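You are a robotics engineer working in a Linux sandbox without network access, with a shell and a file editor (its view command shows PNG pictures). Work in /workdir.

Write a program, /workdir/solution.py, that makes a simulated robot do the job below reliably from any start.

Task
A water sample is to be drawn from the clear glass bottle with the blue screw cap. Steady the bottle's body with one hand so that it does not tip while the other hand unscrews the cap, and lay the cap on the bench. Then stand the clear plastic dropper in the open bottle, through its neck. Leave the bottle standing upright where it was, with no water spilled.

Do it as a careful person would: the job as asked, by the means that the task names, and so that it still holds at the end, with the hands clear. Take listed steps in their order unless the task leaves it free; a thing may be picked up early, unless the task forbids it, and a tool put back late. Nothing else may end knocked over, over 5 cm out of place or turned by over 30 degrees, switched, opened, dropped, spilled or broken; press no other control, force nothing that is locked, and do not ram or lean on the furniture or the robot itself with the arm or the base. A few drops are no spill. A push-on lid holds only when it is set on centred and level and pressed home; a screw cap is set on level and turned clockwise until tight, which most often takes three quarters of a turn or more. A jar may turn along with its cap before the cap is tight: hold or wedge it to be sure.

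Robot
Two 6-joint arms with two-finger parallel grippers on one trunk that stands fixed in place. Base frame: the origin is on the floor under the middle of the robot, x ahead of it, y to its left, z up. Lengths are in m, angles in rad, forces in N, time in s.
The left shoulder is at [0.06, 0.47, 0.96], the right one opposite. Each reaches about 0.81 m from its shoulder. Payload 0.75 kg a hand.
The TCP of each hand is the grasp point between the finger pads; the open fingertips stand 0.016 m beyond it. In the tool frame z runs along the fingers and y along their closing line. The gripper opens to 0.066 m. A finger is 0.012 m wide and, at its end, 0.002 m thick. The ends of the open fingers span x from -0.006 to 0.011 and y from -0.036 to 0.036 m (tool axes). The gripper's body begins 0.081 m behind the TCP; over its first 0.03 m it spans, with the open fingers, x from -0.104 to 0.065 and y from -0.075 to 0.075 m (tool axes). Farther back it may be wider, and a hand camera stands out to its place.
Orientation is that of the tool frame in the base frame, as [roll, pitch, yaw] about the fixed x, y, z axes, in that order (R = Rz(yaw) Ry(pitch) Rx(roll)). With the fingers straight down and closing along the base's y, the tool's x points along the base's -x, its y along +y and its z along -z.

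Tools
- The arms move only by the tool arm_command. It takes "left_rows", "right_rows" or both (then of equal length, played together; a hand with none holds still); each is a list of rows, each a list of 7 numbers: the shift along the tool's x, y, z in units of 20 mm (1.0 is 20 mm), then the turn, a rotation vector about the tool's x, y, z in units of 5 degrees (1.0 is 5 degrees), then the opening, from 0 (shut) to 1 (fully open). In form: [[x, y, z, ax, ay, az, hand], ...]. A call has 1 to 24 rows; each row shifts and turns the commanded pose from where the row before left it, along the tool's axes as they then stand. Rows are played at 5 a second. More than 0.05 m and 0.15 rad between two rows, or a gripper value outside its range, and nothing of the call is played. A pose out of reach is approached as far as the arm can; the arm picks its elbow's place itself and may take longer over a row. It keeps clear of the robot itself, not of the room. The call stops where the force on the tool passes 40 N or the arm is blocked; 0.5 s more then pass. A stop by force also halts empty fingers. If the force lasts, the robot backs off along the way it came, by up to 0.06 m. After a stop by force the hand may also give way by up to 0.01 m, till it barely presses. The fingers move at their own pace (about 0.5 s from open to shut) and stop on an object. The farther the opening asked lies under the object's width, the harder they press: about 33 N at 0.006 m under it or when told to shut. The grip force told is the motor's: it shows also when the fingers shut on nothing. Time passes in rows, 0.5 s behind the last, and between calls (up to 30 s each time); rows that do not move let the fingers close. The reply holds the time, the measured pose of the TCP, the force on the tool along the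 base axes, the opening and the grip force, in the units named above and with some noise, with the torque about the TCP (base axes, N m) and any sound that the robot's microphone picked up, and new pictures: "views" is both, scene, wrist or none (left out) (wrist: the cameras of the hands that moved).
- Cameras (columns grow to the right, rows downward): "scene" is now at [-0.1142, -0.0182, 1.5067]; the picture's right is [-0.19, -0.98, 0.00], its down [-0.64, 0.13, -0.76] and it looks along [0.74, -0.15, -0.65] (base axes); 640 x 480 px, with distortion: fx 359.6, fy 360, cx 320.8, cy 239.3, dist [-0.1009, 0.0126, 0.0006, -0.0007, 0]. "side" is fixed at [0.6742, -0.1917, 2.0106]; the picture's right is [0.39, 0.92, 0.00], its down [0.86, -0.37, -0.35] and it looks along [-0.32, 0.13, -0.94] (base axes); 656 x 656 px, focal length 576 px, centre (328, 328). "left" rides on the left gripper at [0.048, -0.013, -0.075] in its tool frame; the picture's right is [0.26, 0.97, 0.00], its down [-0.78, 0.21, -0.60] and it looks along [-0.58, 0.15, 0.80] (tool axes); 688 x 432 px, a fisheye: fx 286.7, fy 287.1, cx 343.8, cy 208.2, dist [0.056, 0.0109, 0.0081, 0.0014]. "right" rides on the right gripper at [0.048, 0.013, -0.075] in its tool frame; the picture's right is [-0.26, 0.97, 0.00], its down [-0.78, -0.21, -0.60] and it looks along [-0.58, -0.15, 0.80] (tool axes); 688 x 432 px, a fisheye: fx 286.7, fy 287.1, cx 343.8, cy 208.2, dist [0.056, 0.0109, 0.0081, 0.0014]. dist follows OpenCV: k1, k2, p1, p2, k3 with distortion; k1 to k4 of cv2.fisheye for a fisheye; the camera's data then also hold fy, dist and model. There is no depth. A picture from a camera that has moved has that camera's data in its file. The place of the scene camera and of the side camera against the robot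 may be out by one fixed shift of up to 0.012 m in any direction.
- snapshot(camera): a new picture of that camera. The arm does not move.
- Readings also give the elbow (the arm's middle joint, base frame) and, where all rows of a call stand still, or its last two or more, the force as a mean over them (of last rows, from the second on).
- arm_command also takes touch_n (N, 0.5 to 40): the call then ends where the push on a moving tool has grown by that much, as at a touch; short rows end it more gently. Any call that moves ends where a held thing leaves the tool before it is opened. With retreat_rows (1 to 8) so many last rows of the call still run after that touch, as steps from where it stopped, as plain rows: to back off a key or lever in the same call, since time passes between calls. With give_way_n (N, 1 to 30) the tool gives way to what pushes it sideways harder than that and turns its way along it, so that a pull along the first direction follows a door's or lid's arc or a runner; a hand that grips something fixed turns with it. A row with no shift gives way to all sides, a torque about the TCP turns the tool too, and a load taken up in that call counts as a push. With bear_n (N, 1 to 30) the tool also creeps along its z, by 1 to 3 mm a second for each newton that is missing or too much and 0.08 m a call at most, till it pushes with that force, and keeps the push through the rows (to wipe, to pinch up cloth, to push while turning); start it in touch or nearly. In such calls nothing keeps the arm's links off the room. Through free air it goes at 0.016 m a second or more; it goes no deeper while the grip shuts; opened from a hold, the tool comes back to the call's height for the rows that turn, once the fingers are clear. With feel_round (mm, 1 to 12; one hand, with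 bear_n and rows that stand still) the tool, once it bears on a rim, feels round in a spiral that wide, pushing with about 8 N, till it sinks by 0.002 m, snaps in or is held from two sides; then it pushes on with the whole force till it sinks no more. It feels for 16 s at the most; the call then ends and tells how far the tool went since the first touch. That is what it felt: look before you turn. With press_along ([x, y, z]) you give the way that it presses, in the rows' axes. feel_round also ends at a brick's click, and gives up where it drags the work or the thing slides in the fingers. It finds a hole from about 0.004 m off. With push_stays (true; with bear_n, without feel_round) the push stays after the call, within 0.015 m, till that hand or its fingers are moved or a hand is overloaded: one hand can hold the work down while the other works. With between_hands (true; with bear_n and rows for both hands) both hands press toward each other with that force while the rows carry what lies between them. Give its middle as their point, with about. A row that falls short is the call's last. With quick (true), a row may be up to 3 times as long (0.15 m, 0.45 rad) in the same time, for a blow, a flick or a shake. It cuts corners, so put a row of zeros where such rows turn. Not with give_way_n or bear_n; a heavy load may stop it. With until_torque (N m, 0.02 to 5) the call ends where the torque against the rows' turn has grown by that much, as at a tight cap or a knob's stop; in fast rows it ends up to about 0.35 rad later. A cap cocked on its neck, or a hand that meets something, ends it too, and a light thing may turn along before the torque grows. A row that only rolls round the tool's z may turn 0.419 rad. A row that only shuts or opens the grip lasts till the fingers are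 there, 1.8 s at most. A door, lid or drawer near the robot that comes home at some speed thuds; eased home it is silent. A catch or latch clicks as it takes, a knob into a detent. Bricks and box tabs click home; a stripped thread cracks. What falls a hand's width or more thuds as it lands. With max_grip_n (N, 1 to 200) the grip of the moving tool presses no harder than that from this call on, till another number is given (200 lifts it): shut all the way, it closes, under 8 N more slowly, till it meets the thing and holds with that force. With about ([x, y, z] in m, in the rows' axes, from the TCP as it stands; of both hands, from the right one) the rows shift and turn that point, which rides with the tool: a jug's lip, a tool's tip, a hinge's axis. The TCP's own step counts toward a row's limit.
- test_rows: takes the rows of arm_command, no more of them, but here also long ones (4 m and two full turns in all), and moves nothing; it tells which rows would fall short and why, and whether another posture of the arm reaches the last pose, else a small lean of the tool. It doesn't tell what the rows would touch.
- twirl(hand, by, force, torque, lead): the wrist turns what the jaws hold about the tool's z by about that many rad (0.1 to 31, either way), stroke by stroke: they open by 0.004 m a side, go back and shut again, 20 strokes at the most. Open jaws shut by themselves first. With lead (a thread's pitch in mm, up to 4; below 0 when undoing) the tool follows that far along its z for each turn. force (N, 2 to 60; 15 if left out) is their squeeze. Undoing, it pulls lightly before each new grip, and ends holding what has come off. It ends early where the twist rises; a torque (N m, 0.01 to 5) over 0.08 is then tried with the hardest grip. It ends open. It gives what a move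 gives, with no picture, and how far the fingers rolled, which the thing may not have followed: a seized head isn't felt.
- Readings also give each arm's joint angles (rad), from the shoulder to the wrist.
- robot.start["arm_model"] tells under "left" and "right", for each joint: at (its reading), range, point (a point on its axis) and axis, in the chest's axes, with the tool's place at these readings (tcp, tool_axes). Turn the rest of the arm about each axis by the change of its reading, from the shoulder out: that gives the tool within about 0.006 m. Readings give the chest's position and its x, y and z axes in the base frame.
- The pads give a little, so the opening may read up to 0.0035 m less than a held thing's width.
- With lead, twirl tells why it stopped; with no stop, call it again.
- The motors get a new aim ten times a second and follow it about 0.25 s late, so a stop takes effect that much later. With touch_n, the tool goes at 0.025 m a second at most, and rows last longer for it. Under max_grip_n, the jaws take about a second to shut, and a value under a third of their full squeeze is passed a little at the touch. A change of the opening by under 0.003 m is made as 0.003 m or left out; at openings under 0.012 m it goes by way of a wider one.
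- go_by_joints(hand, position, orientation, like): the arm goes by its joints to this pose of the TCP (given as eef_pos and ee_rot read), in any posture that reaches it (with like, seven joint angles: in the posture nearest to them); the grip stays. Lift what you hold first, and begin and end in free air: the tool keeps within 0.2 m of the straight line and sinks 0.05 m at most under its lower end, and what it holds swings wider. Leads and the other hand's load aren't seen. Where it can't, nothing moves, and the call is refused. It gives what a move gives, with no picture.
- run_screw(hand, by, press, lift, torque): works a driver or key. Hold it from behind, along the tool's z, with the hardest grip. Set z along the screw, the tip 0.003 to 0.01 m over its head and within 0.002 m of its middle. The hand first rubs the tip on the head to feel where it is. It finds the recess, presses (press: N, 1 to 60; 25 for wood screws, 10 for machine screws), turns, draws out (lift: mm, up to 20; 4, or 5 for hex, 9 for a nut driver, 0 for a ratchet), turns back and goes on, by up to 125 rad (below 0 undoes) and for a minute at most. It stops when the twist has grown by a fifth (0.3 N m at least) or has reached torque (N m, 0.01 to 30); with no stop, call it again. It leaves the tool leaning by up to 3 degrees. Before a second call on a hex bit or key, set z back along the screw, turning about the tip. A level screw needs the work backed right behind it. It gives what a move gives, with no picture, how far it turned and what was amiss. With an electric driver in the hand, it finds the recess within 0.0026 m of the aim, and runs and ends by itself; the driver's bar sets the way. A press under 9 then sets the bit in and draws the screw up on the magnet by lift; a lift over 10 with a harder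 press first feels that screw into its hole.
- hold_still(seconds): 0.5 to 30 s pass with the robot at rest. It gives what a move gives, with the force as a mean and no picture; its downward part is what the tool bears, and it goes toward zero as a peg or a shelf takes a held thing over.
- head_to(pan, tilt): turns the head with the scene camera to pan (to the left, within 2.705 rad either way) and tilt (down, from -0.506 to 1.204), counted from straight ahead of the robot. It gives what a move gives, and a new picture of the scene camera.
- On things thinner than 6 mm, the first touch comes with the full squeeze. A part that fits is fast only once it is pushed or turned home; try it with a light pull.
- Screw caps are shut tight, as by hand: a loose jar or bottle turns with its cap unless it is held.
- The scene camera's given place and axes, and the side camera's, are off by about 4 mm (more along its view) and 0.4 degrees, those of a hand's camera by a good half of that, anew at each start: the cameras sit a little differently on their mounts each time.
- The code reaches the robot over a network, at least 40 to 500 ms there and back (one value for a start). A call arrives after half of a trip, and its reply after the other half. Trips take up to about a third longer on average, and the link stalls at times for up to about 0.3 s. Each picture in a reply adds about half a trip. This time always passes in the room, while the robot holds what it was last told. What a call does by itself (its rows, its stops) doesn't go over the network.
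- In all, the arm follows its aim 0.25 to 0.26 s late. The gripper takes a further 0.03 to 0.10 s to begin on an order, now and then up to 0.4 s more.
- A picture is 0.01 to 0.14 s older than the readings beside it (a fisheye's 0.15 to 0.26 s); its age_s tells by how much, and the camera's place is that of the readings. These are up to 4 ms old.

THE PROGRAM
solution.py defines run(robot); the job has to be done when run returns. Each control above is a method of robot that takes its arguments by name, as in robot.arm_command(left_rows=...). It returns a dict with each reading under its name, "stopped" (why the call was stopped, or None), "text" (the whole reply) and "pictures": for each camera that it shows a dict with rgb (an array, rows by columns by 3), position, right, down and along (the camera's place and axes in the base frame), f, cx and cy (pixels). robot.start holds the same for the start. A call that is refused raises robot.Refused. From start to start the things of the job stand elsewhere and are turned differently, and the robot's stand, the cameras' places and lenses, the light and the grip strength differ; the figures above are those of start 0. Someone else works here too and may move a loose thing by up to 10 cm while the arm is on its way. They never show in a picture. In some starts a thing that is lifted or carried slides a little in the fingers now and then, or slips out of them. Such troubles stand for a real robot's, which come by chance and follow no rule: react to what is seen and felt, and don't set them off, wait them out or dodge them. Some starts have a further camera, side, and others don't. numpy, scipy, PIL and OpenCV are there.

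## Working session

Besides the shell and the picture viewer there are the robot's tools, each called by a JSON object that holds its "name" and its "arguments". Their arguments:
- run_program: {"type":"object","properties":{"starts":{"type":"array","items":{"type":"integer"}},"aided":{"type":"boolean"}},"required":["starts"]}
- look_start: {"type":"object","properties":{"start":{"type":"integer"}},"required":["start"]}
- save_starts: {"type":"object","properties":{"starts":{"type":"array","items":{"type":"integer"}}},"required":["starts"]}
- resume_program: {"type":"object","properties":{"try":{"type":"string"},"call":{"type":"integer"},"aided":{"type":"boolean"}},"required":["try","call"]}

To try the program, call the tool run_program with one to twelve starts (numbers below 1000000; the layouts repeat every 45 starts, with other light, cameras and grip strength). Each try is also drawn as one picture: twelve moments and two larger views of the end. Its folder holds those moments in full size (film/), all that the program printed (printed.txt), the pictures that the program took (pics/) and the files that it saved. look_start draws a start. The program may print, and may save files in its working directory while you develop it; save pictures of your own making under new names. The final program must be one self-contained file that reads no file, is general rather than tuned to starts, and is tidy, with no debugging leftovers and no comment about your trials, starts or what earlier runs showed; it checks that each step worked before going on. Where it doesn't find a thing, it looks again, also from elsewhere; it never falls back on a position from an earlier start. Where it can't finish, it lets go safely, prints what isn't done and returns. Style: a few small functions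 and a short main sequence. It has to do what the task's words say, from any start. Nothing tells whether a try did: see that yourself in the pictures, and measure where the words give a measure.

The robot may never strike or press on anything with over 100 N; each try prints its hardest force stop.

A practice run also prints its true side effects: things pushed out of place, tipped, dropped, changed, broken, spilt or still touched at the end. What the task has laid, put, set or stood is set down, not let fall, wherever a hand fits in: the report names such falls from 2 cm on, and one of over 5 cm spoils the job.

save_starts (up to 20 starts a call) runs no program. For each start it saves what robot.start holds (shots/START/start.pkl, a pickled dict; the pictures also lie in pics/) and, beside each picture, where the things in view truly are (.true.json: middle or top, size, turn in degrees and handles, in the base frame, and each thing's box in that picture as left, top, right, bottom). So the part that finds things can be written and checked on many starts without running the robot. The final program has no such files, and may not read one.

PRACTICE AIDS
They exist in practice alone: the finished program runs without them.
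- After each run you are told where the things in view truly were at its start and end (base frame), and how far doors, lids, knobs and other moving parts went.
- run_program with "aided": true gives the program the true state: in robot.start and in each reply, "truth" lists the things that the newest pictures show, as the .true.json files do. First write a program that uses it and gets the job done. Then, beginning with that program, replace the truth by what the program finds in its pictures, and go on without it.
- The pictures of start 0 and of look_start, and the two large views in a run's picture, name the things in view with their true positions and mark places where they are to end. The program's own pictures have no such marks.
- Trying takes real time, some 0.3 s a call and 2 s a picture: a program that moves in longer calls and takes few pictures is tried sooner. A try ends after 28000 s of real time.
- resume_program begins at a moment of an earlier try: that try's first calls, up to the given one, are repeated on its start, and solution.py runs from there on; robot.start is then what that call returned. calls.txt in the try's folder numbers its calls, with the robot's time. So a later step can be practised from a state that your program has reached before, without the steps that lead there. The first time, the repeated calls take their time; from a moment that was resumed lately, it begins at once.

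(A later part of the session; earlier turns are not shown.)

View /workdir/v/a.jpg

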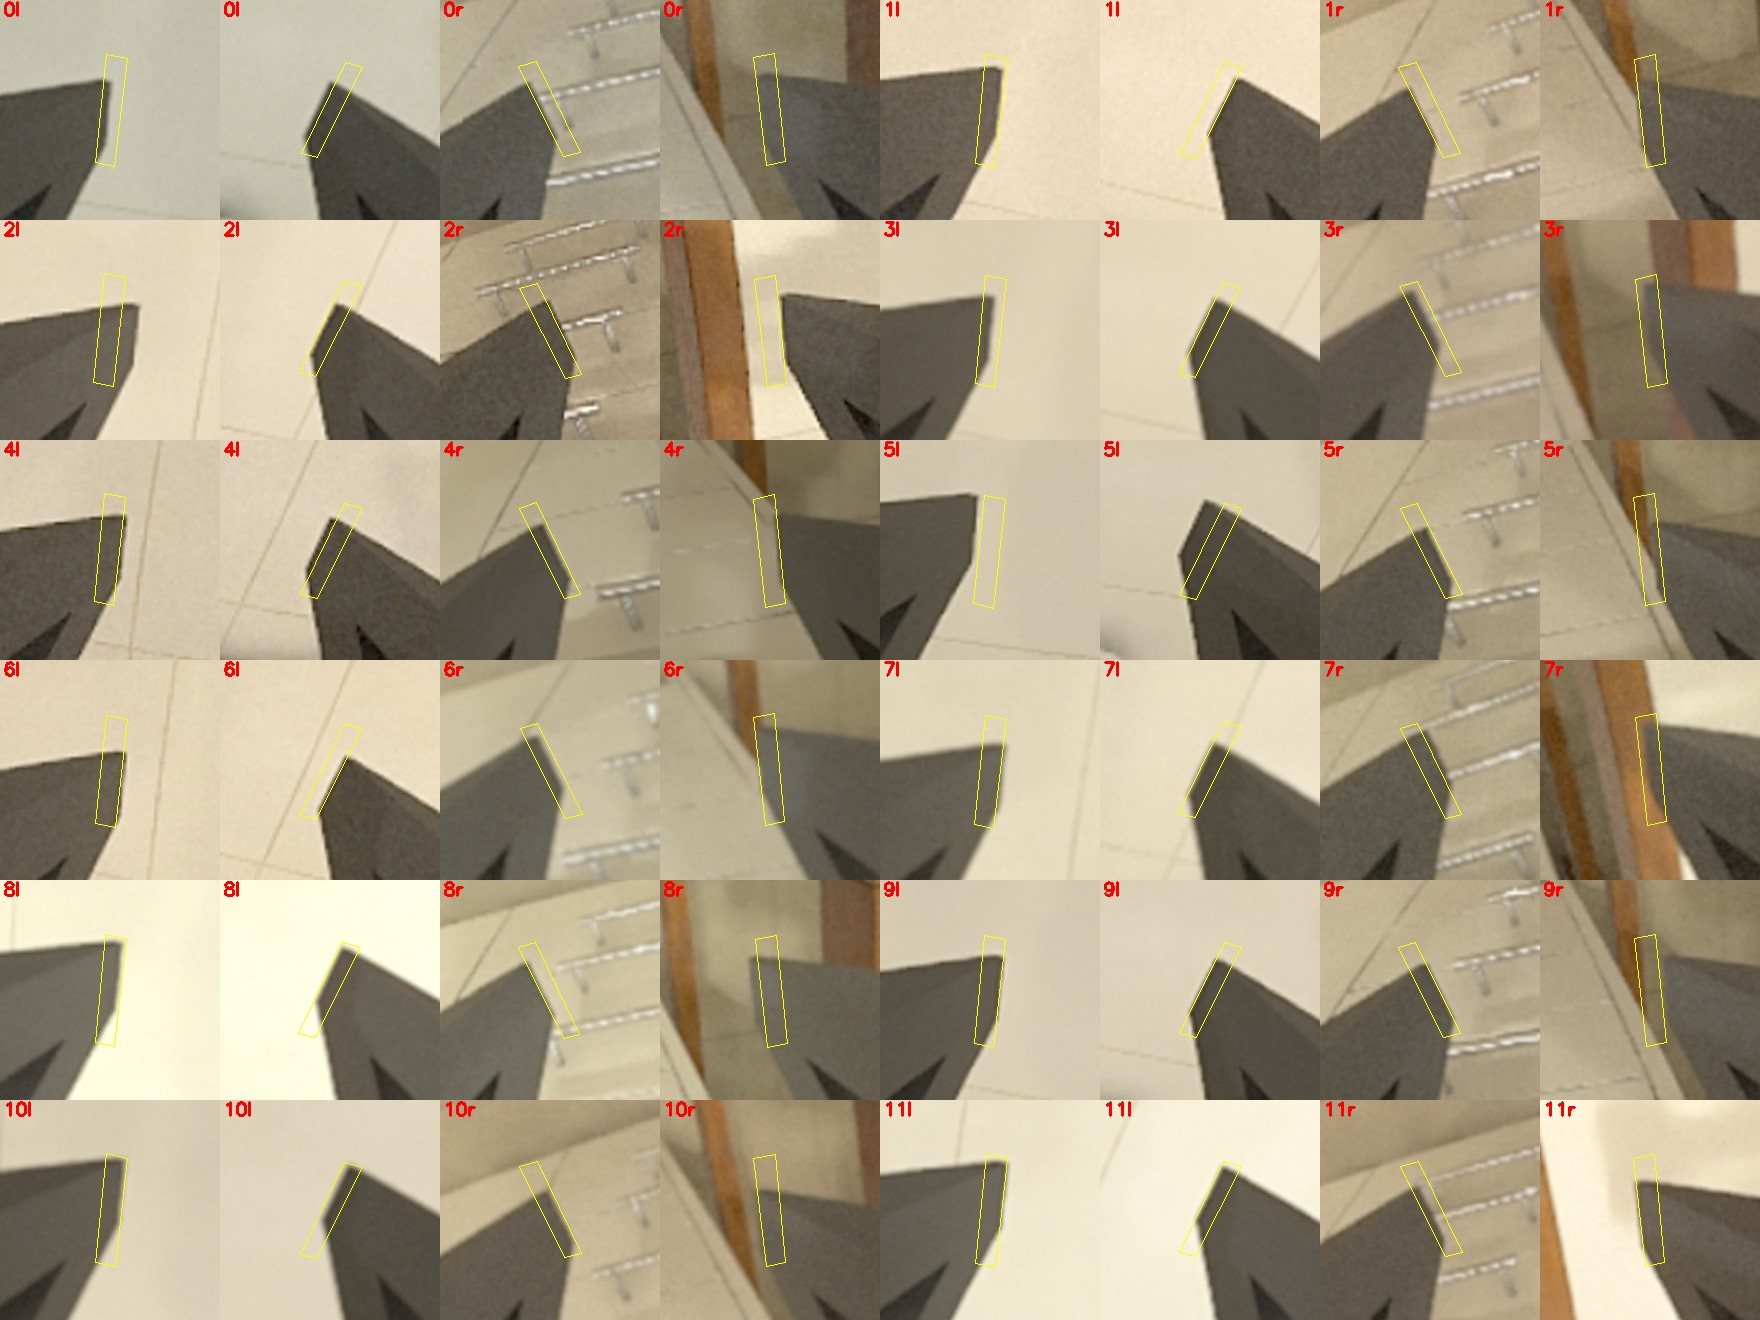

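```bash
cd /workdir/dev; wc -l *.py; cat head.py vision.py
```

```text
    2 aid.py
   46 base0.py
   23 cam.py
   58 capfit.py
    6 data.py
   34 dev_tail.py
   20 devrig.py
   27 e1.py
   17 e2.py
   23 e3.py
   23 e4.py
   71 head.py
  210 job.py
   81 job1.py
   72 job2.py
   22 kin0.py
   16 lay.py
   49 man.py
   15 mont.py
  176 motion.py
  164 motion_old.py
  138 plan.py
   16 t1.py
   27 t10.py
   21 t11.py
   15 t12.py
    9 t2.py
   17 t3.py
   11 t4.py
   15 t5.py
   20 t6.py
   11 t7.py
   12 t8.py
    9 t9.py
   99 vis0.py
  181 vision.py
  153 vision_old.py
 1909 total
from itertools import product

import cv2
import numpy as np
from scipy.ndimage import map_coordinates
from scipy.optimize import least_squares, minimize
from scipy.spatial.transform import Rotation

UP = np.array([0.0, 0.0, 1.0])
BENCH = 0.910
BOTTLE_RADIUS, MOUTH_LEVEL = 0.035, BENCH + 0.136
CAP_RADIUS, CAP_HEIGHT, CAP_LEVEL = 0.0235, 0.026, BENCH + 0.129
DROPPER_LEVEL = BENCH + 0.0065
DROPPER_SHAPE = np.array([[-77.5, 0], [-75.5, 3.5], [-72, 5.5], [-66, 6.5], [-40, 6.5], [-31, 3.8], [25, 3.7],
                          [77.5, 1.8]]) * 1e-3

UPPER_ARM, ELBOW_KINK, FOREARM, HAND = np.hypot(0.05955, 0.3), np.arctan2(0.05955, 0.3), 0.3, 0.2
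JOINT_LOW = np.array([-3.0, -1.7, 0.40, -2.97, -1.75, -2.97])
JOINT_HIGH = np.array([3.0, 1.15, 2.7, 2.97, 2.12, 2.97])
STICTION = np.array([2.5, 19.0, 7.0, 1.5, 3.5, 3.0]) * 1e-3
MOST_SAG = np.array([15, 60, 40, 15, 25, 15]) * 1e-3
PARKED = np.array([0, -0.337, 1.585, 0, 1.9, 0])
STROKE = 2.2
FULL_OPENING = 0.066


class Failure(Exception):
    pass


def rot(axis, angle):
    c, s = np.cos(angle), np.sin(angle)
    return np.array({"x": [[1, 0, 0], [0, c, -s], [0, s, c]],
                     "y": [[c, 0, s], [0, 1, 0], [-s, 0, c]],
                     "z": [[c, -s, 0], [s, c, 0], [0, 0, 1]]}[axis], float)


def rotvec(matrix):
    return Rotation.from_matrix(matrix).as_rotvec()


def matrix(vector):
    return Rotation.from_rotvec(vector).as_matrix()


def level(azimuth):
    return np.stack([np.cos(azimuth), np.sin(azimuth), 0 * azimuth], -1)


def aim(azimuth, pitch, roll=0.0):
    return rot("z", azimuth) @ rot("y", pitch + np.pi / 2) @ rot("z", roll)


def at_height(point, z):
    return np.array([point[0], point[1], z])


def apart(a, b):
    return np.linalg.norm((np.asarray(a) - b)[..., :2], axis=-1)


def grid(centre, reach, step):
    reach = np.broadcast_to(reach, 2)
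    xs, ys = (c + np.arange(-round(r / step), round(r / step) + 1) * step for c, r in zip(centre, reach))
    return np.stack(np.meshgrid(xs, ys, [centre[2]], indexing="ij"), -1)[:, :, 0]


def blur(image, sigma):
    return cv2.GaussianBlur(image, (0, 0), sigma)


class View:
    def __init__(self, picture):
        self.rgb = picture["rgb"].astype(np.float32)
        self.origin = np.array(picture["position"], float)
        self.axes = Rotation.from_matrix([picture[k] for k in ("right", "down", "along")]).as_matrix()
        self.focal = np.array([picture["f"], picture.get("fy", picture["f"])])
        self.centre = np.array([picture["cx"], picture["cy"]])
        self.dist = np.array(picture.get("dist", np.zeros(5)), float)
        self.fisheye = picture.get("model") == "fisheye"
        self.grey = self.rgb.mean(2)
        white = np.median(self.rgb[self.grey >= np.percentile(self.grey, 65)], axis=0)
        self.colour = (self.rgb + 6) / (white + 6)
        smooth = blur(self.colour, 1.2)
        black = (smooth.max(2) < 0.42) & (np.ptp(smooth, axis=2) < 0.09)
        self.black = cv2.morphologyEx(black.astype(np.uint8), cv2.MORPH_OPEN, np.ones((7, 7)))

    def project(self, points):
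        x, y, z = np.moveaxis((points - self.origin) @ self.axes.T, -1, 0)
        k = self.dist
        if self.fisheye:
            r = np.hypot(x, y) + 1e-12
            t = np.arctan2(r, z)
            gain = t * np.polyval([*k[3::-1], 1], t * t) / r
            flat = x * gain, y * gain
        else:
            x, y = x / np.maximum(z, 1e-3), y / np.maximum(z, 1e-3)
            r2 = x * x + y * y
            gain = np.polyval([k[4], k[1], k[0], 1], np.minimum(r2, 2))
            flat = (x * gain + 2 * k[2] * x * y + k[3] * (r2 + 2 * x * x),
                    y * gain + 2 * k[3] * x * y + k[2] * (r2 + 2 * y * y))
        return np.stack(flat, -1) * self.focal + self.centre

    def rays(self, pixels):
        flat = (pixels - self.centre) / self.focal
        r = t = np.linalg.norm(flat, axis=-1, keepdims=True) + 1e-12
        for _ in range(12):
            t = (t + r / np.polyval([*self.dist[3::-1], 1], t * t)) / 2
        return np.concatenate([flat / r * np.sin(t), np.cos(t)], -1) @ self.axes

    def sample(self, image, points, outside=0.0):
        uv = self.project(points).astype(np.float32)
        return cv2.remap(image, uv[..., 0], uv[..., 1], cv2.INTER_LINEAR, borderValue=outside)

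    def blueness(self):
        c = blur(self.colour, 0.7)
        return (c[..., 2] - c[..., 0]) / (c[..., 2] + c[..., 0])

    def tint(self):
        c = np.log(self.colour)
        return np.maximum(c[..., 2] - c[..., 0] - 0.3 * np.maximum(c.mean(2), -0.4), -0.5)

    def behind_bottle(self, points, bottle):
        ray = points - self.origin
        nearest = ray[..., :2] @ (bottle - self.origin)[:2] / (ray[..., :2] ** 2).sum(-1)
        share = np.clip(nearest, np.clip((CAP_LEVEL - self.origin[2]) / ray[..., 2], 0, 1), 1)
        return apart(self.origin + ray * share[..., None], bottle) < BOTTLE_RADIUS + 0.01

    def straight_edges(self):
        log = blur(np.log(self.grey + 10), 1.0)
        gx, gy = cv2.Scharr(log, -1, 1, 0), cv2.Scharr(log, -1, 0, 1)
        xx, xy, yy = blur(gx * gx, 4), blur(gx * gy, 4), blur(gy * gy, 4)
        coherence = np.hypot(xx - yy, 2 * xy) / (xx + yy + 1e-9)
        free = cv2.erode(1 - self.black, np.ones((23, 23)), borderValue=0) > 0
        use = free & (coherence > 0.6) & (gx * gx + gy * gy > xx + yy)
        pixels, across = np.argwhere(use)[:, ::-1], np.arctan2(2 * xy, xx - yy)[use] / 2
        rays = self.rays(pixels)
        normals = np.cross(rays, self.rays(pixels + level(across + np.pi / 2)[:, :2]))
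        return rays, normals / np.linalg.norm(normals, axis=1, keepdims=True), coherence[use] ** 2

    def misalignment(self, turn):
        """The rotation that makes the straight edges in the picture run along the room's axes."""
        rays, normals, trust = self.straight_edges()
        each = np.arange(len(rays))
        for spread in np.radians(np.r_[np.geomspace(5, 0.8, 20), [0.8] * 5]):
            n, lever = normals @ turn.T, np.sqrt(1.00001 - (rays @ turn.T) ** 2)
            axis = np.abs(n / lever).argmin(1)
            miss, J = (n / lever)[each, axis], np.cross(n, np.eye(3)[axis]) / lever[each, axis, None]
            weighted = J.T * trust / (1 + (miss / spread) ** 2) ** 2
            turn = matrix(-np.linalg.solve(weighted @ J + 0.1 * np.eye(3), weighted @ miss)) @ turn
        return turn


class Bench:
    STEP = 0.004

    def __init__(self, view, bottle):
        self.points = grid([0.48, 0, BENCH], [0.32, 0.6], self.STEP)
        colour = view.sample(blur(view.colour, 0.8), self.points)
        tile = (colour.min(2) > 0.45) & (np.ptp(colour, axis=2) < 0.16)
        tile = cv2.morphologyEx(tile.astype(np.uint8), cv2.MORPH_OPEN, np.ones((5, 5)))
        labels = cv2.connectedComponents(tile, connectivity=4)[1]
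        around = (apart(self.points, bottle) < 0.15) & (labels > 0)
        tile = (labels == np.bincount(labels[around], minlength=2).argmax()).astype(np.uint8)
        top = cv2.fillConvexPoly(np.zeros_like(tile), cv2.convexHull(cv2.findNonZero(tile)), 1)
        tile |= top & view.behind_bottle(self.points, bottle)
        things = cv2.erode(top, np.ones((7, 7))) & (1 - tile)
        self.room = self.distance(tile)
        self.bare = (self.distance(1 - top) < 0.05) & (self.distance(1 - things) > 0.012)

    def distance(self, mask):
        return cv2.distanceTransform(mask, cv2.DIST_L2, 5) * self.STEP

    def value(self, field, points):
        index = (points[..., :2] - self.points[0, 0, :2]) / self.STEP
        return map_coordinates(field, np.moveaxis(np.atleast_2d(index), -1, 0), order=1, mode="nearest")


def cap_outline(view, centre, count):
    """Offsets from the cap's middle to evenly spaced points of its silhouette."""
    ring = level(np.linspace(0, 2 * np.pi, 48, endpoint=False)) * CAP_RADIUS
    rims = np.vstack([ring * 0.985 + UP * CAP_HEIGHT / 2, ring - UP * CAP_HEIGHT / 2])
    uv = view.project(centre + rims)
    hull = cv2.convexHull(uv.astype(np.float32), returnPoints=False)[:, 0]
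    hull = np.r_[hull, hull[0]]
    run = np.r_[0, np.cumsum(np.linalg.norm(np.diff(uv[hull], axis=0), axis=1))]
    even = np.linspace(0, run[-1], count, endpoint=False)
    return np.stack([np.interp(even, run, rims[hull, i]) for i in range(3)], 1)


def spot_cap(view, centre, reach):
    points = grid(centre, reach, 0.004).reshape(-1, 1, 3)
    blue = np.clip(view.blueness() / 0.25, 0, 1)
    outline = cap_outline(view, centre, 32)
    inner = view.sample(blue, points + np.vstack([outline * 0.8, outline[::4] * 0.4])).mean(1)
    score = inner - 0.7 * view.sample(blue, points + outline * 1.25).mean(1)
    return points[score.argmax(), 0] if score.max() > 0.45 else None


def fit_cap(view, centre):
    blue, each = view.blueness(), np.arange(80)
    for reach in (0.5, 0.35, 0.2, 0.12, 0.08, 0.08):
        outline = cap_outline(view, centre, 80)
        uv = view.project(centre + outline)
        outward = (np.roll(uv, -1, 0) - np.roll(uv, 1, 0))[:, ::-1] * [1, -1]
        outward /= np.linalg.norm(outward, axis=1, keepdims=True)
        span = max(3, 2 * reach * apart(uv, uv.mean(0)).mean())
        probes = uv[:, None] + np.arange(-span, span, 0.25)[:, None] * outward[:, None]
        profile = map_coordinates(blue, probes.T[::-1], order=1, mode="nearest").T
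        drop = profile[:, :-8] - profile[:, 8:]
        edge, clear = probes[each, drop.argmax(1) + 4], drop.max(1) > 0.1
        if clear.sum() < 20:
            return None
        fit = least_squares(lambda c: ((view.project(c + outline) - edge) * outward).sum(1)[clear], centre,
                            loss="cauchy", f_scale=max(0.4, 0.075 * span), x_scale=0.001)
        centre = fit.x
    return centre if (np.abs(fit.fun) < 1.2).sum() > 32 else None


def dropper_edge():
    s = np.linspace(DROPPER_SHAPE[0, 0], DROPPER_SHAPE[-1, 0], 156)
    edge = np.stack([s, np.interp(s, *DROPPER_SHAPE.T)], 1)
    along = np.gradient(edge, axis=0)
    return edge, np.stack([along[:, 1], -along[:, 0]], 1) / 0.155


def spot_dropper(view, centre, reach, allowed, step=0.002):
    points = grid(centre, np.add(reach, 0.08), step)
    tint = blur(view.sample(view.tint(), points), max(0.0013 / step, 0.9))
    slope = np.stack(np.gradient(tint, step * 1e3), -1)
    hidden = view.sample(cv2.dilate(view.black, np.ones((5, 5))), points, 1)
    seen = (cv2.dilate(hidden, np.ones((5, 5))) == 0) & allowed(points)
    slope = (slope / (np.linalg.norm(slope, axis=2, keepdims=True) + 0.004) * seen[..., None]).astype(np.float32)
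    edge, inward = dropper_edge()
    half = int(0.08 / step)
    found = []
    for angle in np.radians(np.arange(0, 360, 3)):
        sides = []
        for mirror in ([1, 1], [1, -1]):
            turn = rot("z", angle)[:2, :2]
            kernel = np.zeros((2 * half + 1, 2 * half + 1, 2), np.float32)
            i, j = np.round(edge * mirror @ turn.T / step + half).astype(int).T
            np.add.at(kernel, (i, j), inward * mirror @ turn.T)
            sides.append(cv2.matchTemplate(slope, kernel, cv2.TM_CCORR))
        score = np.minimum(*sides)
        i, j = np.unravel_index(score.argmax(), score.shape)
        found.append((score[i, j], points[i + half, j + half], angle))
    score, *dropper = max(found, key=lambda candidate: candidate[0])
    print("   dropper score %.2f" % score)
    return dropper if score > 0.38 else None
```

```bash
cd /workdir/dev; cat motion.py plan.py
```

```text
class Rig:
    def __init__(self, robot):
        self.robot, self.state = robot, dict(robot.start)

    def call(self, tool, **arguments):
        reply = getattr(self.robot, tool)(**arguments)
        self.state.update(reply)
        return reply

    def snapshot(self, camera):
        return View(self.call("snapshot", camera=camera)["pictures"][camera])


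class Arm:
    def __init__(self, rig, name):
        self.rig, self.name = rig, name
        self.side = 1 if name == "left" else -1
        self.signs = np.array([-self.side, 1, 1, -self.side, 1, -self.side])
        self.shoulder = np.array(rig.state["chest position"]) + rig.state["arm_model"][name]["point"][1]
        self.twist, self.shift = np.eye(3), np.zeros(3)
        self.bias, self.slack = np.zeros(6), np.zeros(6)
        self.command, self.opening = self.read_pose(), 1.0

    def reading(self, key):
        return self.rig.state[f"{self.name}_{key}"]

    def read_pose(self):
        return np.array(self.reading("eef_pos")), Rotation.from_euler("xyz", self.reading("ee_rot")).as_matrix()

    def as_read(self, p, R):
        read = self.twist.T @ R
        return p - self.shift + HAND * (read - R)[:, 2], read

    def pose(self):
        p, read = self.read_pose()
        R = self.twist @ read
        return p + self.shift + HAND * (R - read)[:, 2], R

    def joints(self):
        return self.refine(np.delete(self.reading("joint angles"), 2) * self.signs, *self.read_pose())

    def bearing(self, point):
        return np.arctan2(*(point - self.shoulder)[1::-1])

    def look(self):
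        view = self.rig.snapshot(self.name)
        twist = view.misalignment(self.twist)
        if np.linalg.norm(rotvec(twist)) < 0.16:
            self.twist = twist
        view.origin = self.pose()[0] + self.twist @ (view.origin - self.read_pose()[0])
        view.axes = view.axes @ self.twist.T
        return view

    def forward(self, q):
        R = rot("z", q[0]) @ rot("y", q[1])
        p = self.shoulder + R @ [0.05955, 0, 0.3]
        R = R @ rot("y", q[2] - np.pi / 2)
        p = p + R[:, 0] * FOREARM
        R = R @ rot("x", q[3]) @ rot("y", q[4]) @ rot("x", q[5])
        return p + R[:, 0] * HAND, R @ rot("y", np.pi / 2)

    def refine(self, q, p, R):
        """Joints next to q for a pose next to its own; damped, so it stays calm with a straight wrist."""
        def miss(q):
            p1, R1 = self.forward(q)
            return np.r_[p - p1, 0.2 * rotvec(R @ R1.T)]
        for _ in range(2):
            e = miss(q)
            J = np.stack([(e - miss(q + 1e-5 * d)) / 1e-5 for d in np.eye(6)], 1)
            q = q + np.linalg.solve(J.T @ J + 1e-4 * np.eye(6), J.T @ e)
        return q

    def inverse(self, p, R):
        p, R = self.as_read(p, R)
        w = p - HAND * R[:, 2] - self.shoulder
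        d = np.linalg.norm(w)
        if not 0.1 < d < UPPER_ARM + FOREARM:
            return []
        lift = np.arccos((UPPER_ARM ** 2 + d * d - FOREARM ** 2) / (2 * UPPER_ARM * d))
        bend = np.arccos((UPPER_ARM ** 2 + FOREARM ** 2 - d * d) / (2 * UPPER_ARM * FOREARM))
        q = [np.arctan2(w[1], w[0]), np.arccos(w[2] / d) - lift - ELBOW_KINK, np.pi - bend + ELBOW_KINK]
        M = (rot("z", q[0]) @ rot("y", q[1] + q[2] - np.pi / 2)).T @ R @ rot("y", -np.pi / 2)
        both = [np.array([*q, np.arctan2(s * M[1, 0], -s * M[2, 0]), s * np.arccos(np.clip(M[0, 0], -1, 1)),
                          np.arctan2(s * M[0, 1], s * M[0, 2])]) for s in (1, -1)]
        return [q for q in both if np.all(q > JOINT_LOW) and np.all(q < JOINT_HIGH)]

    def line(self, p, R, step):
        q = self.joints()
        (p0, R0), (p, R) = self.forward(q), self.as_read(p, R)
        turn = rotvec(R0.T @ R)
        n = int(max(np.linalg.norm(p - p0) / step, np.linalg.norm(turn) / (6 * step))) + 1
        path = []
        for s in np.arange(1, n + 1) / n:
            q = np.clip(self.refine(q, p0 + s * (p - p0), R0 @ matrix(s * turn)), JOINT_LOW - 0.05, JOINT_HIGH + 0.05)
            path.append(q)
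        return path

    def rows_to(self, q):
        (p0, R0), (p, R) = self.command, self.forward(q)
        turn = rotvec(R0.T @ R)
        n = int(max(np.linalg.norm(p - p0) / 0.045, np.linalg.norm(turn) / 0.14)) + 1
        self.command = p, R
        return [[*map(float, (R0 @ matrix(turn * i / n)).T @ (p - p0) / n / 0.02),
                 *map(float, np.degrees(turn) / n / 5), self.opening] for i in range(n)]

    def rest(self, count):
        return [[0.0] * 6 + [self.opening]] * count

    def play(self, rows, **options):
        for i in range(0, len(rows), 24):
            if self.rig.call("arm_command", **{self.name + "_rows": rows[i:i + 24]}, **options)["stopped"]:
                self.command, self.slack = self.read_pose(), np.clip(-self.bias / STICTION, -1, 1)
                return False
        return True

    def settle(self, start, learn):
        """Splits the gap between command and joints into their steady sag and their friction."""
        now = self.joints()
        offset = self.refine(now, *self.command) - now
        if learn:
            slid = (np.abs(now - start) > 0.004) & (np.abs(self.slack) > 0.99)
            held = np.clip(self.bias, offset - STICTION, offset + STICTION)
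            self.bias = np.clip(np.where(slid, offset - STICTION * self.slack, held), -MOST_SAG, MOST_SAG)
        self.slack = np.clip((offset - self.bias) / STICTION, -1, 1)

    def follow(self, path, learn=True):
        start = last = self.joints()
        rows = []
        for q in path:
            moving = np.abs(q - last) > 6e-4
            slack = np.where(moving, np.sign(q - last), self.slack)
            if not rows and np.max(np.abs(slack - self.slack) * STICTION) > 0.008:
                rows += self.rows_to(last + self.bias + STICTION * slack)
            self.slack, last = slack, np.where(moving, q, last)
            rows += self.rows_to(q + self.bias + STICTION * slack)
        done = self.play(rows + self.rest(1))
        if done:
            self.settle(start, learn)
        return done

    def move(self, p, R, step=0.015, tries=1, learn=True):
        for _ in range(tries):
            if not any(self.follow(self.line(p, R, step), learn) for _ in range(2)):
                raise Failure(f"the {self.name} arm is blocked")
            reached, turned = self.pose()
            if np.linalg.norm(reached - p) < 0.0018 and np.linalg.norm(rotvec(turned @ R.T)) < 0.015:
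                break

    def travel(self, q):
        start, (p, R) = self.joints(), self.forward(q)
        reply = self.rig.call("go_by_joints", hand=self.name, position=p.tolist(),
                              orientation=Rotation.from_matrix(R).as_euler("xyz").tolist(),
                              like=np.insert(q * self.signs, 2, 0).tolist())
        self.command, self.slack = self.read_pose() if reply["stopped"] else (p, R), np.sign(q - start)
        self.settle(start, not reply["stopped"])

    def reach(self, p, R):
        options = self.inverse(p, R)
        if not options:
            raise Failure(f"the {self.name} arm does not reach that far")
        self.travel(min(options, key=lambda q: abs(q[3])))

    def park(self):
        self.travel(PARKED)

    def roll(self, angle):
        count = int(abs(angle) / 0.25) + 1
        self.command = self.command[0], self.command[1] @ rot("z", angle)
        return self.play([[0.0] * 5 + [float(np.degrees(angle) / count / 5), self.opening]] * count)

    def grip(self, width):
        self.opening = float(np.clip(width / FULL_OPENING, 0, 1))
        self.play(self.rest(3))
        return self.reading("width")


HOLD_LEVEL, HOLD_PITCH, HOLD_DEPTH = BENCH + 0.073, 0.36, 0.027
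BULB_GRIP, FINGER_REACH, GRIP_DEPTH = -0.064, 0.016, 0.0095
HAND_BOXES = np.array([[[-0.012, -0.036, -0.03], [0.014, 0.036, 0.016]],
                       [[-0.022, -0.07, -0.081], [0.025, 0.07, -0.03]],
                       [[-0.104, -0.03, -0.15], [0.065, 0.03, -0.075]],
                       [[-0.04, -0.075, -0.2], [0.04, 0.075, -0.081]]])


def cheapest(options):
    return min(options, key=lambda option: option[0])


def off_segment(points, a, b):
    share = ((points - a) * (b - a))[..., :2].sum(-1) / (apart(a, b) ** 2 + 1e-9)
    return apart(points, a + np.clip(share, 0, 1)[..., None] * (b - a))


def dropper_points(dropper):
    return dropper[0] + np.linspace(-0.0775, 0.0775, 9)[:, None] * level(dropper[1])


def clearance(p, R, bottle):
    heights = np.linspace(0.02, 0.125, 8)
    local = (at_height(bottle, BENCH) + heights[:, None] * UP - p) @ R
    outside = np.maximum(HAND_BOXES[:, :1] - local, local - HAND_BOXES[:, 1:]).clip(0)
    return (np.linalg.norm(outside, axis=2) - np.interp(heights, [0.085, 0.115], [BOTTLE_RADIUS, 0.02])).min()


def posture(arm, poses):
    """The strain of passing through all the poses, and the joints to begin with."""
    options = [(np.inf, None)]
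    for first in arm.inverse(*poses[0]):
        path = [first]
        for pose in poses[1:]:
            path += [q for q in arm.inverse(*pose) if np.abs(q - path[-1]).max() < 0.9][:1]
        if len(path) == len(poses):
            margin = np.minimum(path - JOINT_LOW, JOINT_HIGH - path)
            cramped = ([0.2, 0.2, 0.5, 0.2, 0.2, 0.2] - margin).max()
            straight_wrist = 0.3 - np.abs(path)[:, 4].min()
            options.append((3 * max(cramped, straight_wrist, 0) + 0.1 * abs(first[3]), first))
    return cheapest(options)


def hold_pose(arm, bottle, back=HOLD_DEPTH, z=HOLD_LEVEL, pitch=HOLD_PITCH):
    azimuth = np.arctan2(*(arm.twist @ aim(arm.bearing(bottle), HOLD_PITCH))[1::-1, 2])
    return at_height(bottle - back * level(azimuth), z), aim(azimuth, pitch)


def pick_poses(arm, dropper, along, lean, side, turn):
    centre, heading = dropper
    R = matrix(side * level(heading)) @ aim(heading + turn, np.pi / 2 - lean)
    grip = centre + along * level(heading) - GRIP_DEPTH * R[:, 2]
    return [(grip + 0.17 * UP - 0.07 * level(arm.bearing(grip)), R), (grip - 0.06 * R[:, 2], R), (grip, R)]


def insert_poses(arm, bottle, lean, swing):
    azimuth = arm.bearing(bottle) + swing
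    R = aim(azimuth, lean, np.pi)
    return [(at_height(bottle - back * level(azimuth), MOUTH_LEVEL + z) - GRIP_DEPTH * R[:, 2], R)
            for back, z in ((0.06, 0.175), (0, 0.16), (0, 0.09), (0, 0.018))]


def plan_spot(arms, bench, bottle, dropper):
    options = [(np.inf, None, None, None, None)]
    spots = np.vstack([bottle, grid([0.42, 0, CAP_LEVEL], [0.1, 0.26], 0.01).reshape(-1, 3)])
    for (twister, holder), spot in product((arms, arms[::-1]), spots):
        carrier = holder if apart(bottle, holder.shoulder) < 0.76 else twister
        stretch = max(apart(spot, twister.shoulder) - 0.478, apart(spot, holder.shoulder) - 0.76,
                      apart(bottle, carrier.shoulder) - 0.76)
        if stretch < 0.025 and apart(spot, twister.shoulder) > 0.43:
            room = bench.value(bench.room, np.linspace(bottle, spot, 20))
            crowding = 3 * (np.linspace(min(room[0], 0.06), 0.06, 20) - room).max().clip(0)
            crowding += (0.065 - off_segment(dropper_points(dropper), bottle, spot).min()).clip(0)
            effort = apart(bottle, spot) + apart(spot, holder.shoulder) / 2 + 0.25 * (carrier is twister)
            options.append((effort + 20 * (crowding + max(stretch, 0)), spot, carrier, holder, twister))
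    return cheapest(options)[1:]


def plan_cap_place(arm, bench, bottle, home, dropper):
    """A free place off the dropper, off the bottle's way home and off the hand's way to the bottle."""
    places = grid([0.42, 0, BENCH], [0.16, 0.4], 0.01).reshape(-1, 3)
    to_hand = arm.shoulder if apart(bottle, home) > 0.03 else bottle
    lack = np.max([apart(places, arm.shoulder) - 0.52, 0.05 - bench.value(bench.room, places),
                   0.14 - apart(places, bottle), 0.1 - off_segment(places, bottle, home),
                   0.09 - off_segment(places, bottle, to_hand), 0.09 - off_segment(places, home, to_hand),
                   0.1 - apart(places[:, None], dropper_points(dropper)).min(1)], axis=0)
    return places[(20 * lack.clip(0) + apart(places, bottle)).argmin()]


def plan_insert(arm, bottle, lean):
    return min((posture(arm, insert_poses(arm, bottle, lean, swing))[0] + 0.2 * abs(swing), swing)
               for swing in (-0.9, -0.6, -0.35, 0.35, 0.6, 0.9))


def pick_strain(arm, dropper, bottle, grip):
    poses = pick_poses(arm, dropper, *grip)
    strain = posture(arm, poses)[0]
    if np.isfinite(strain):
        way = np.vstack([np.linspace(poses[0][0], poses[1][0], 4), poses[2][0]])
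        strain += 100 * max(0.022 - min(clearance(p, poses[0][1], bottle) for p in way), 0)
    return strain + 2 * abs(grip[2])


def plan_pick(arms, dropper, bottle):
    options = []
    for arm, lean in product(arms, (0.0, 0.17, 0.35, 0.52, 0.7)):
        ahead = plan_insert(arm, bottle, lean)[0] + 0.5 * abs(lean - 0.25)
        grips = [(BULB_GRIP, lean, side, 0) for side in (0, -0.15, 0.15)]
        options += [(ahead + pick_strain(arm, dropper, bottle, grip), arm, grip) for grip in grips]
    return cheapest(options)


def plan_fetch(arms, dropper, bottle):
    grips = product((-0.055, -0.02, 0.015), (0.0, 0.25, 0.5, 0.7), (0, -0.15, 0.15, -0.3, 0.3), (0, np.pi))
    return cheapest([(pick_strain(arm, dropper, bottle, grip) + 3 * abs(grip[0] + 0.055) + 0.2 * grip[1], arm, grip)
                     for grip in grips for arm in arms])


def plan_lay(arms, arm, grip, bench, dropper, bottle, cap):
    """The nearest place to lay the dropper from which it can be taken for the bottle."""
    centre, heading = dropper
    moves = product(grid(centre, 0.24, 0.03).reshape(-1, 3), np.arange(-2, 2.1, 0.4))
    options = [(np.inf, None)]
    for place, turn in sorted(moves, key=lambda move: apart(move[0], centre) + 0.08 * abs(move[1])):
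        way = [(centre + s * (place - centre), heading + s * turn) for s in np.linspace(0, 1, 6)]
        points = np.array([dropper_points(step) for step in way])
        if bench.value(bench.room, points[-1]).min() < 0.025 or apart(points[-1], cap).min() < 0.065 \
                or apart(points[1:], bottle).min() < 0.06:
            continue
        poses = [pick_poses(arm, step, *grip)[2] for step in way]
        strain = posture(arm, poses)[0] - posture(arm, poses[:1])[0] + pick_strain(arm, way[-1], bottle, grip) - 2 * abs(grip[2])
        if strain < 0.8 and min(clearance(*pose, bottle) for pose in poses[1:]) > 0.015:
            options.append((max(strain, plan_pick(arms, way[-1], bottle)[0]), way[-1]))
            if options[-1][0] < 0.4:
                break
    return cheapest(options)[1]
```

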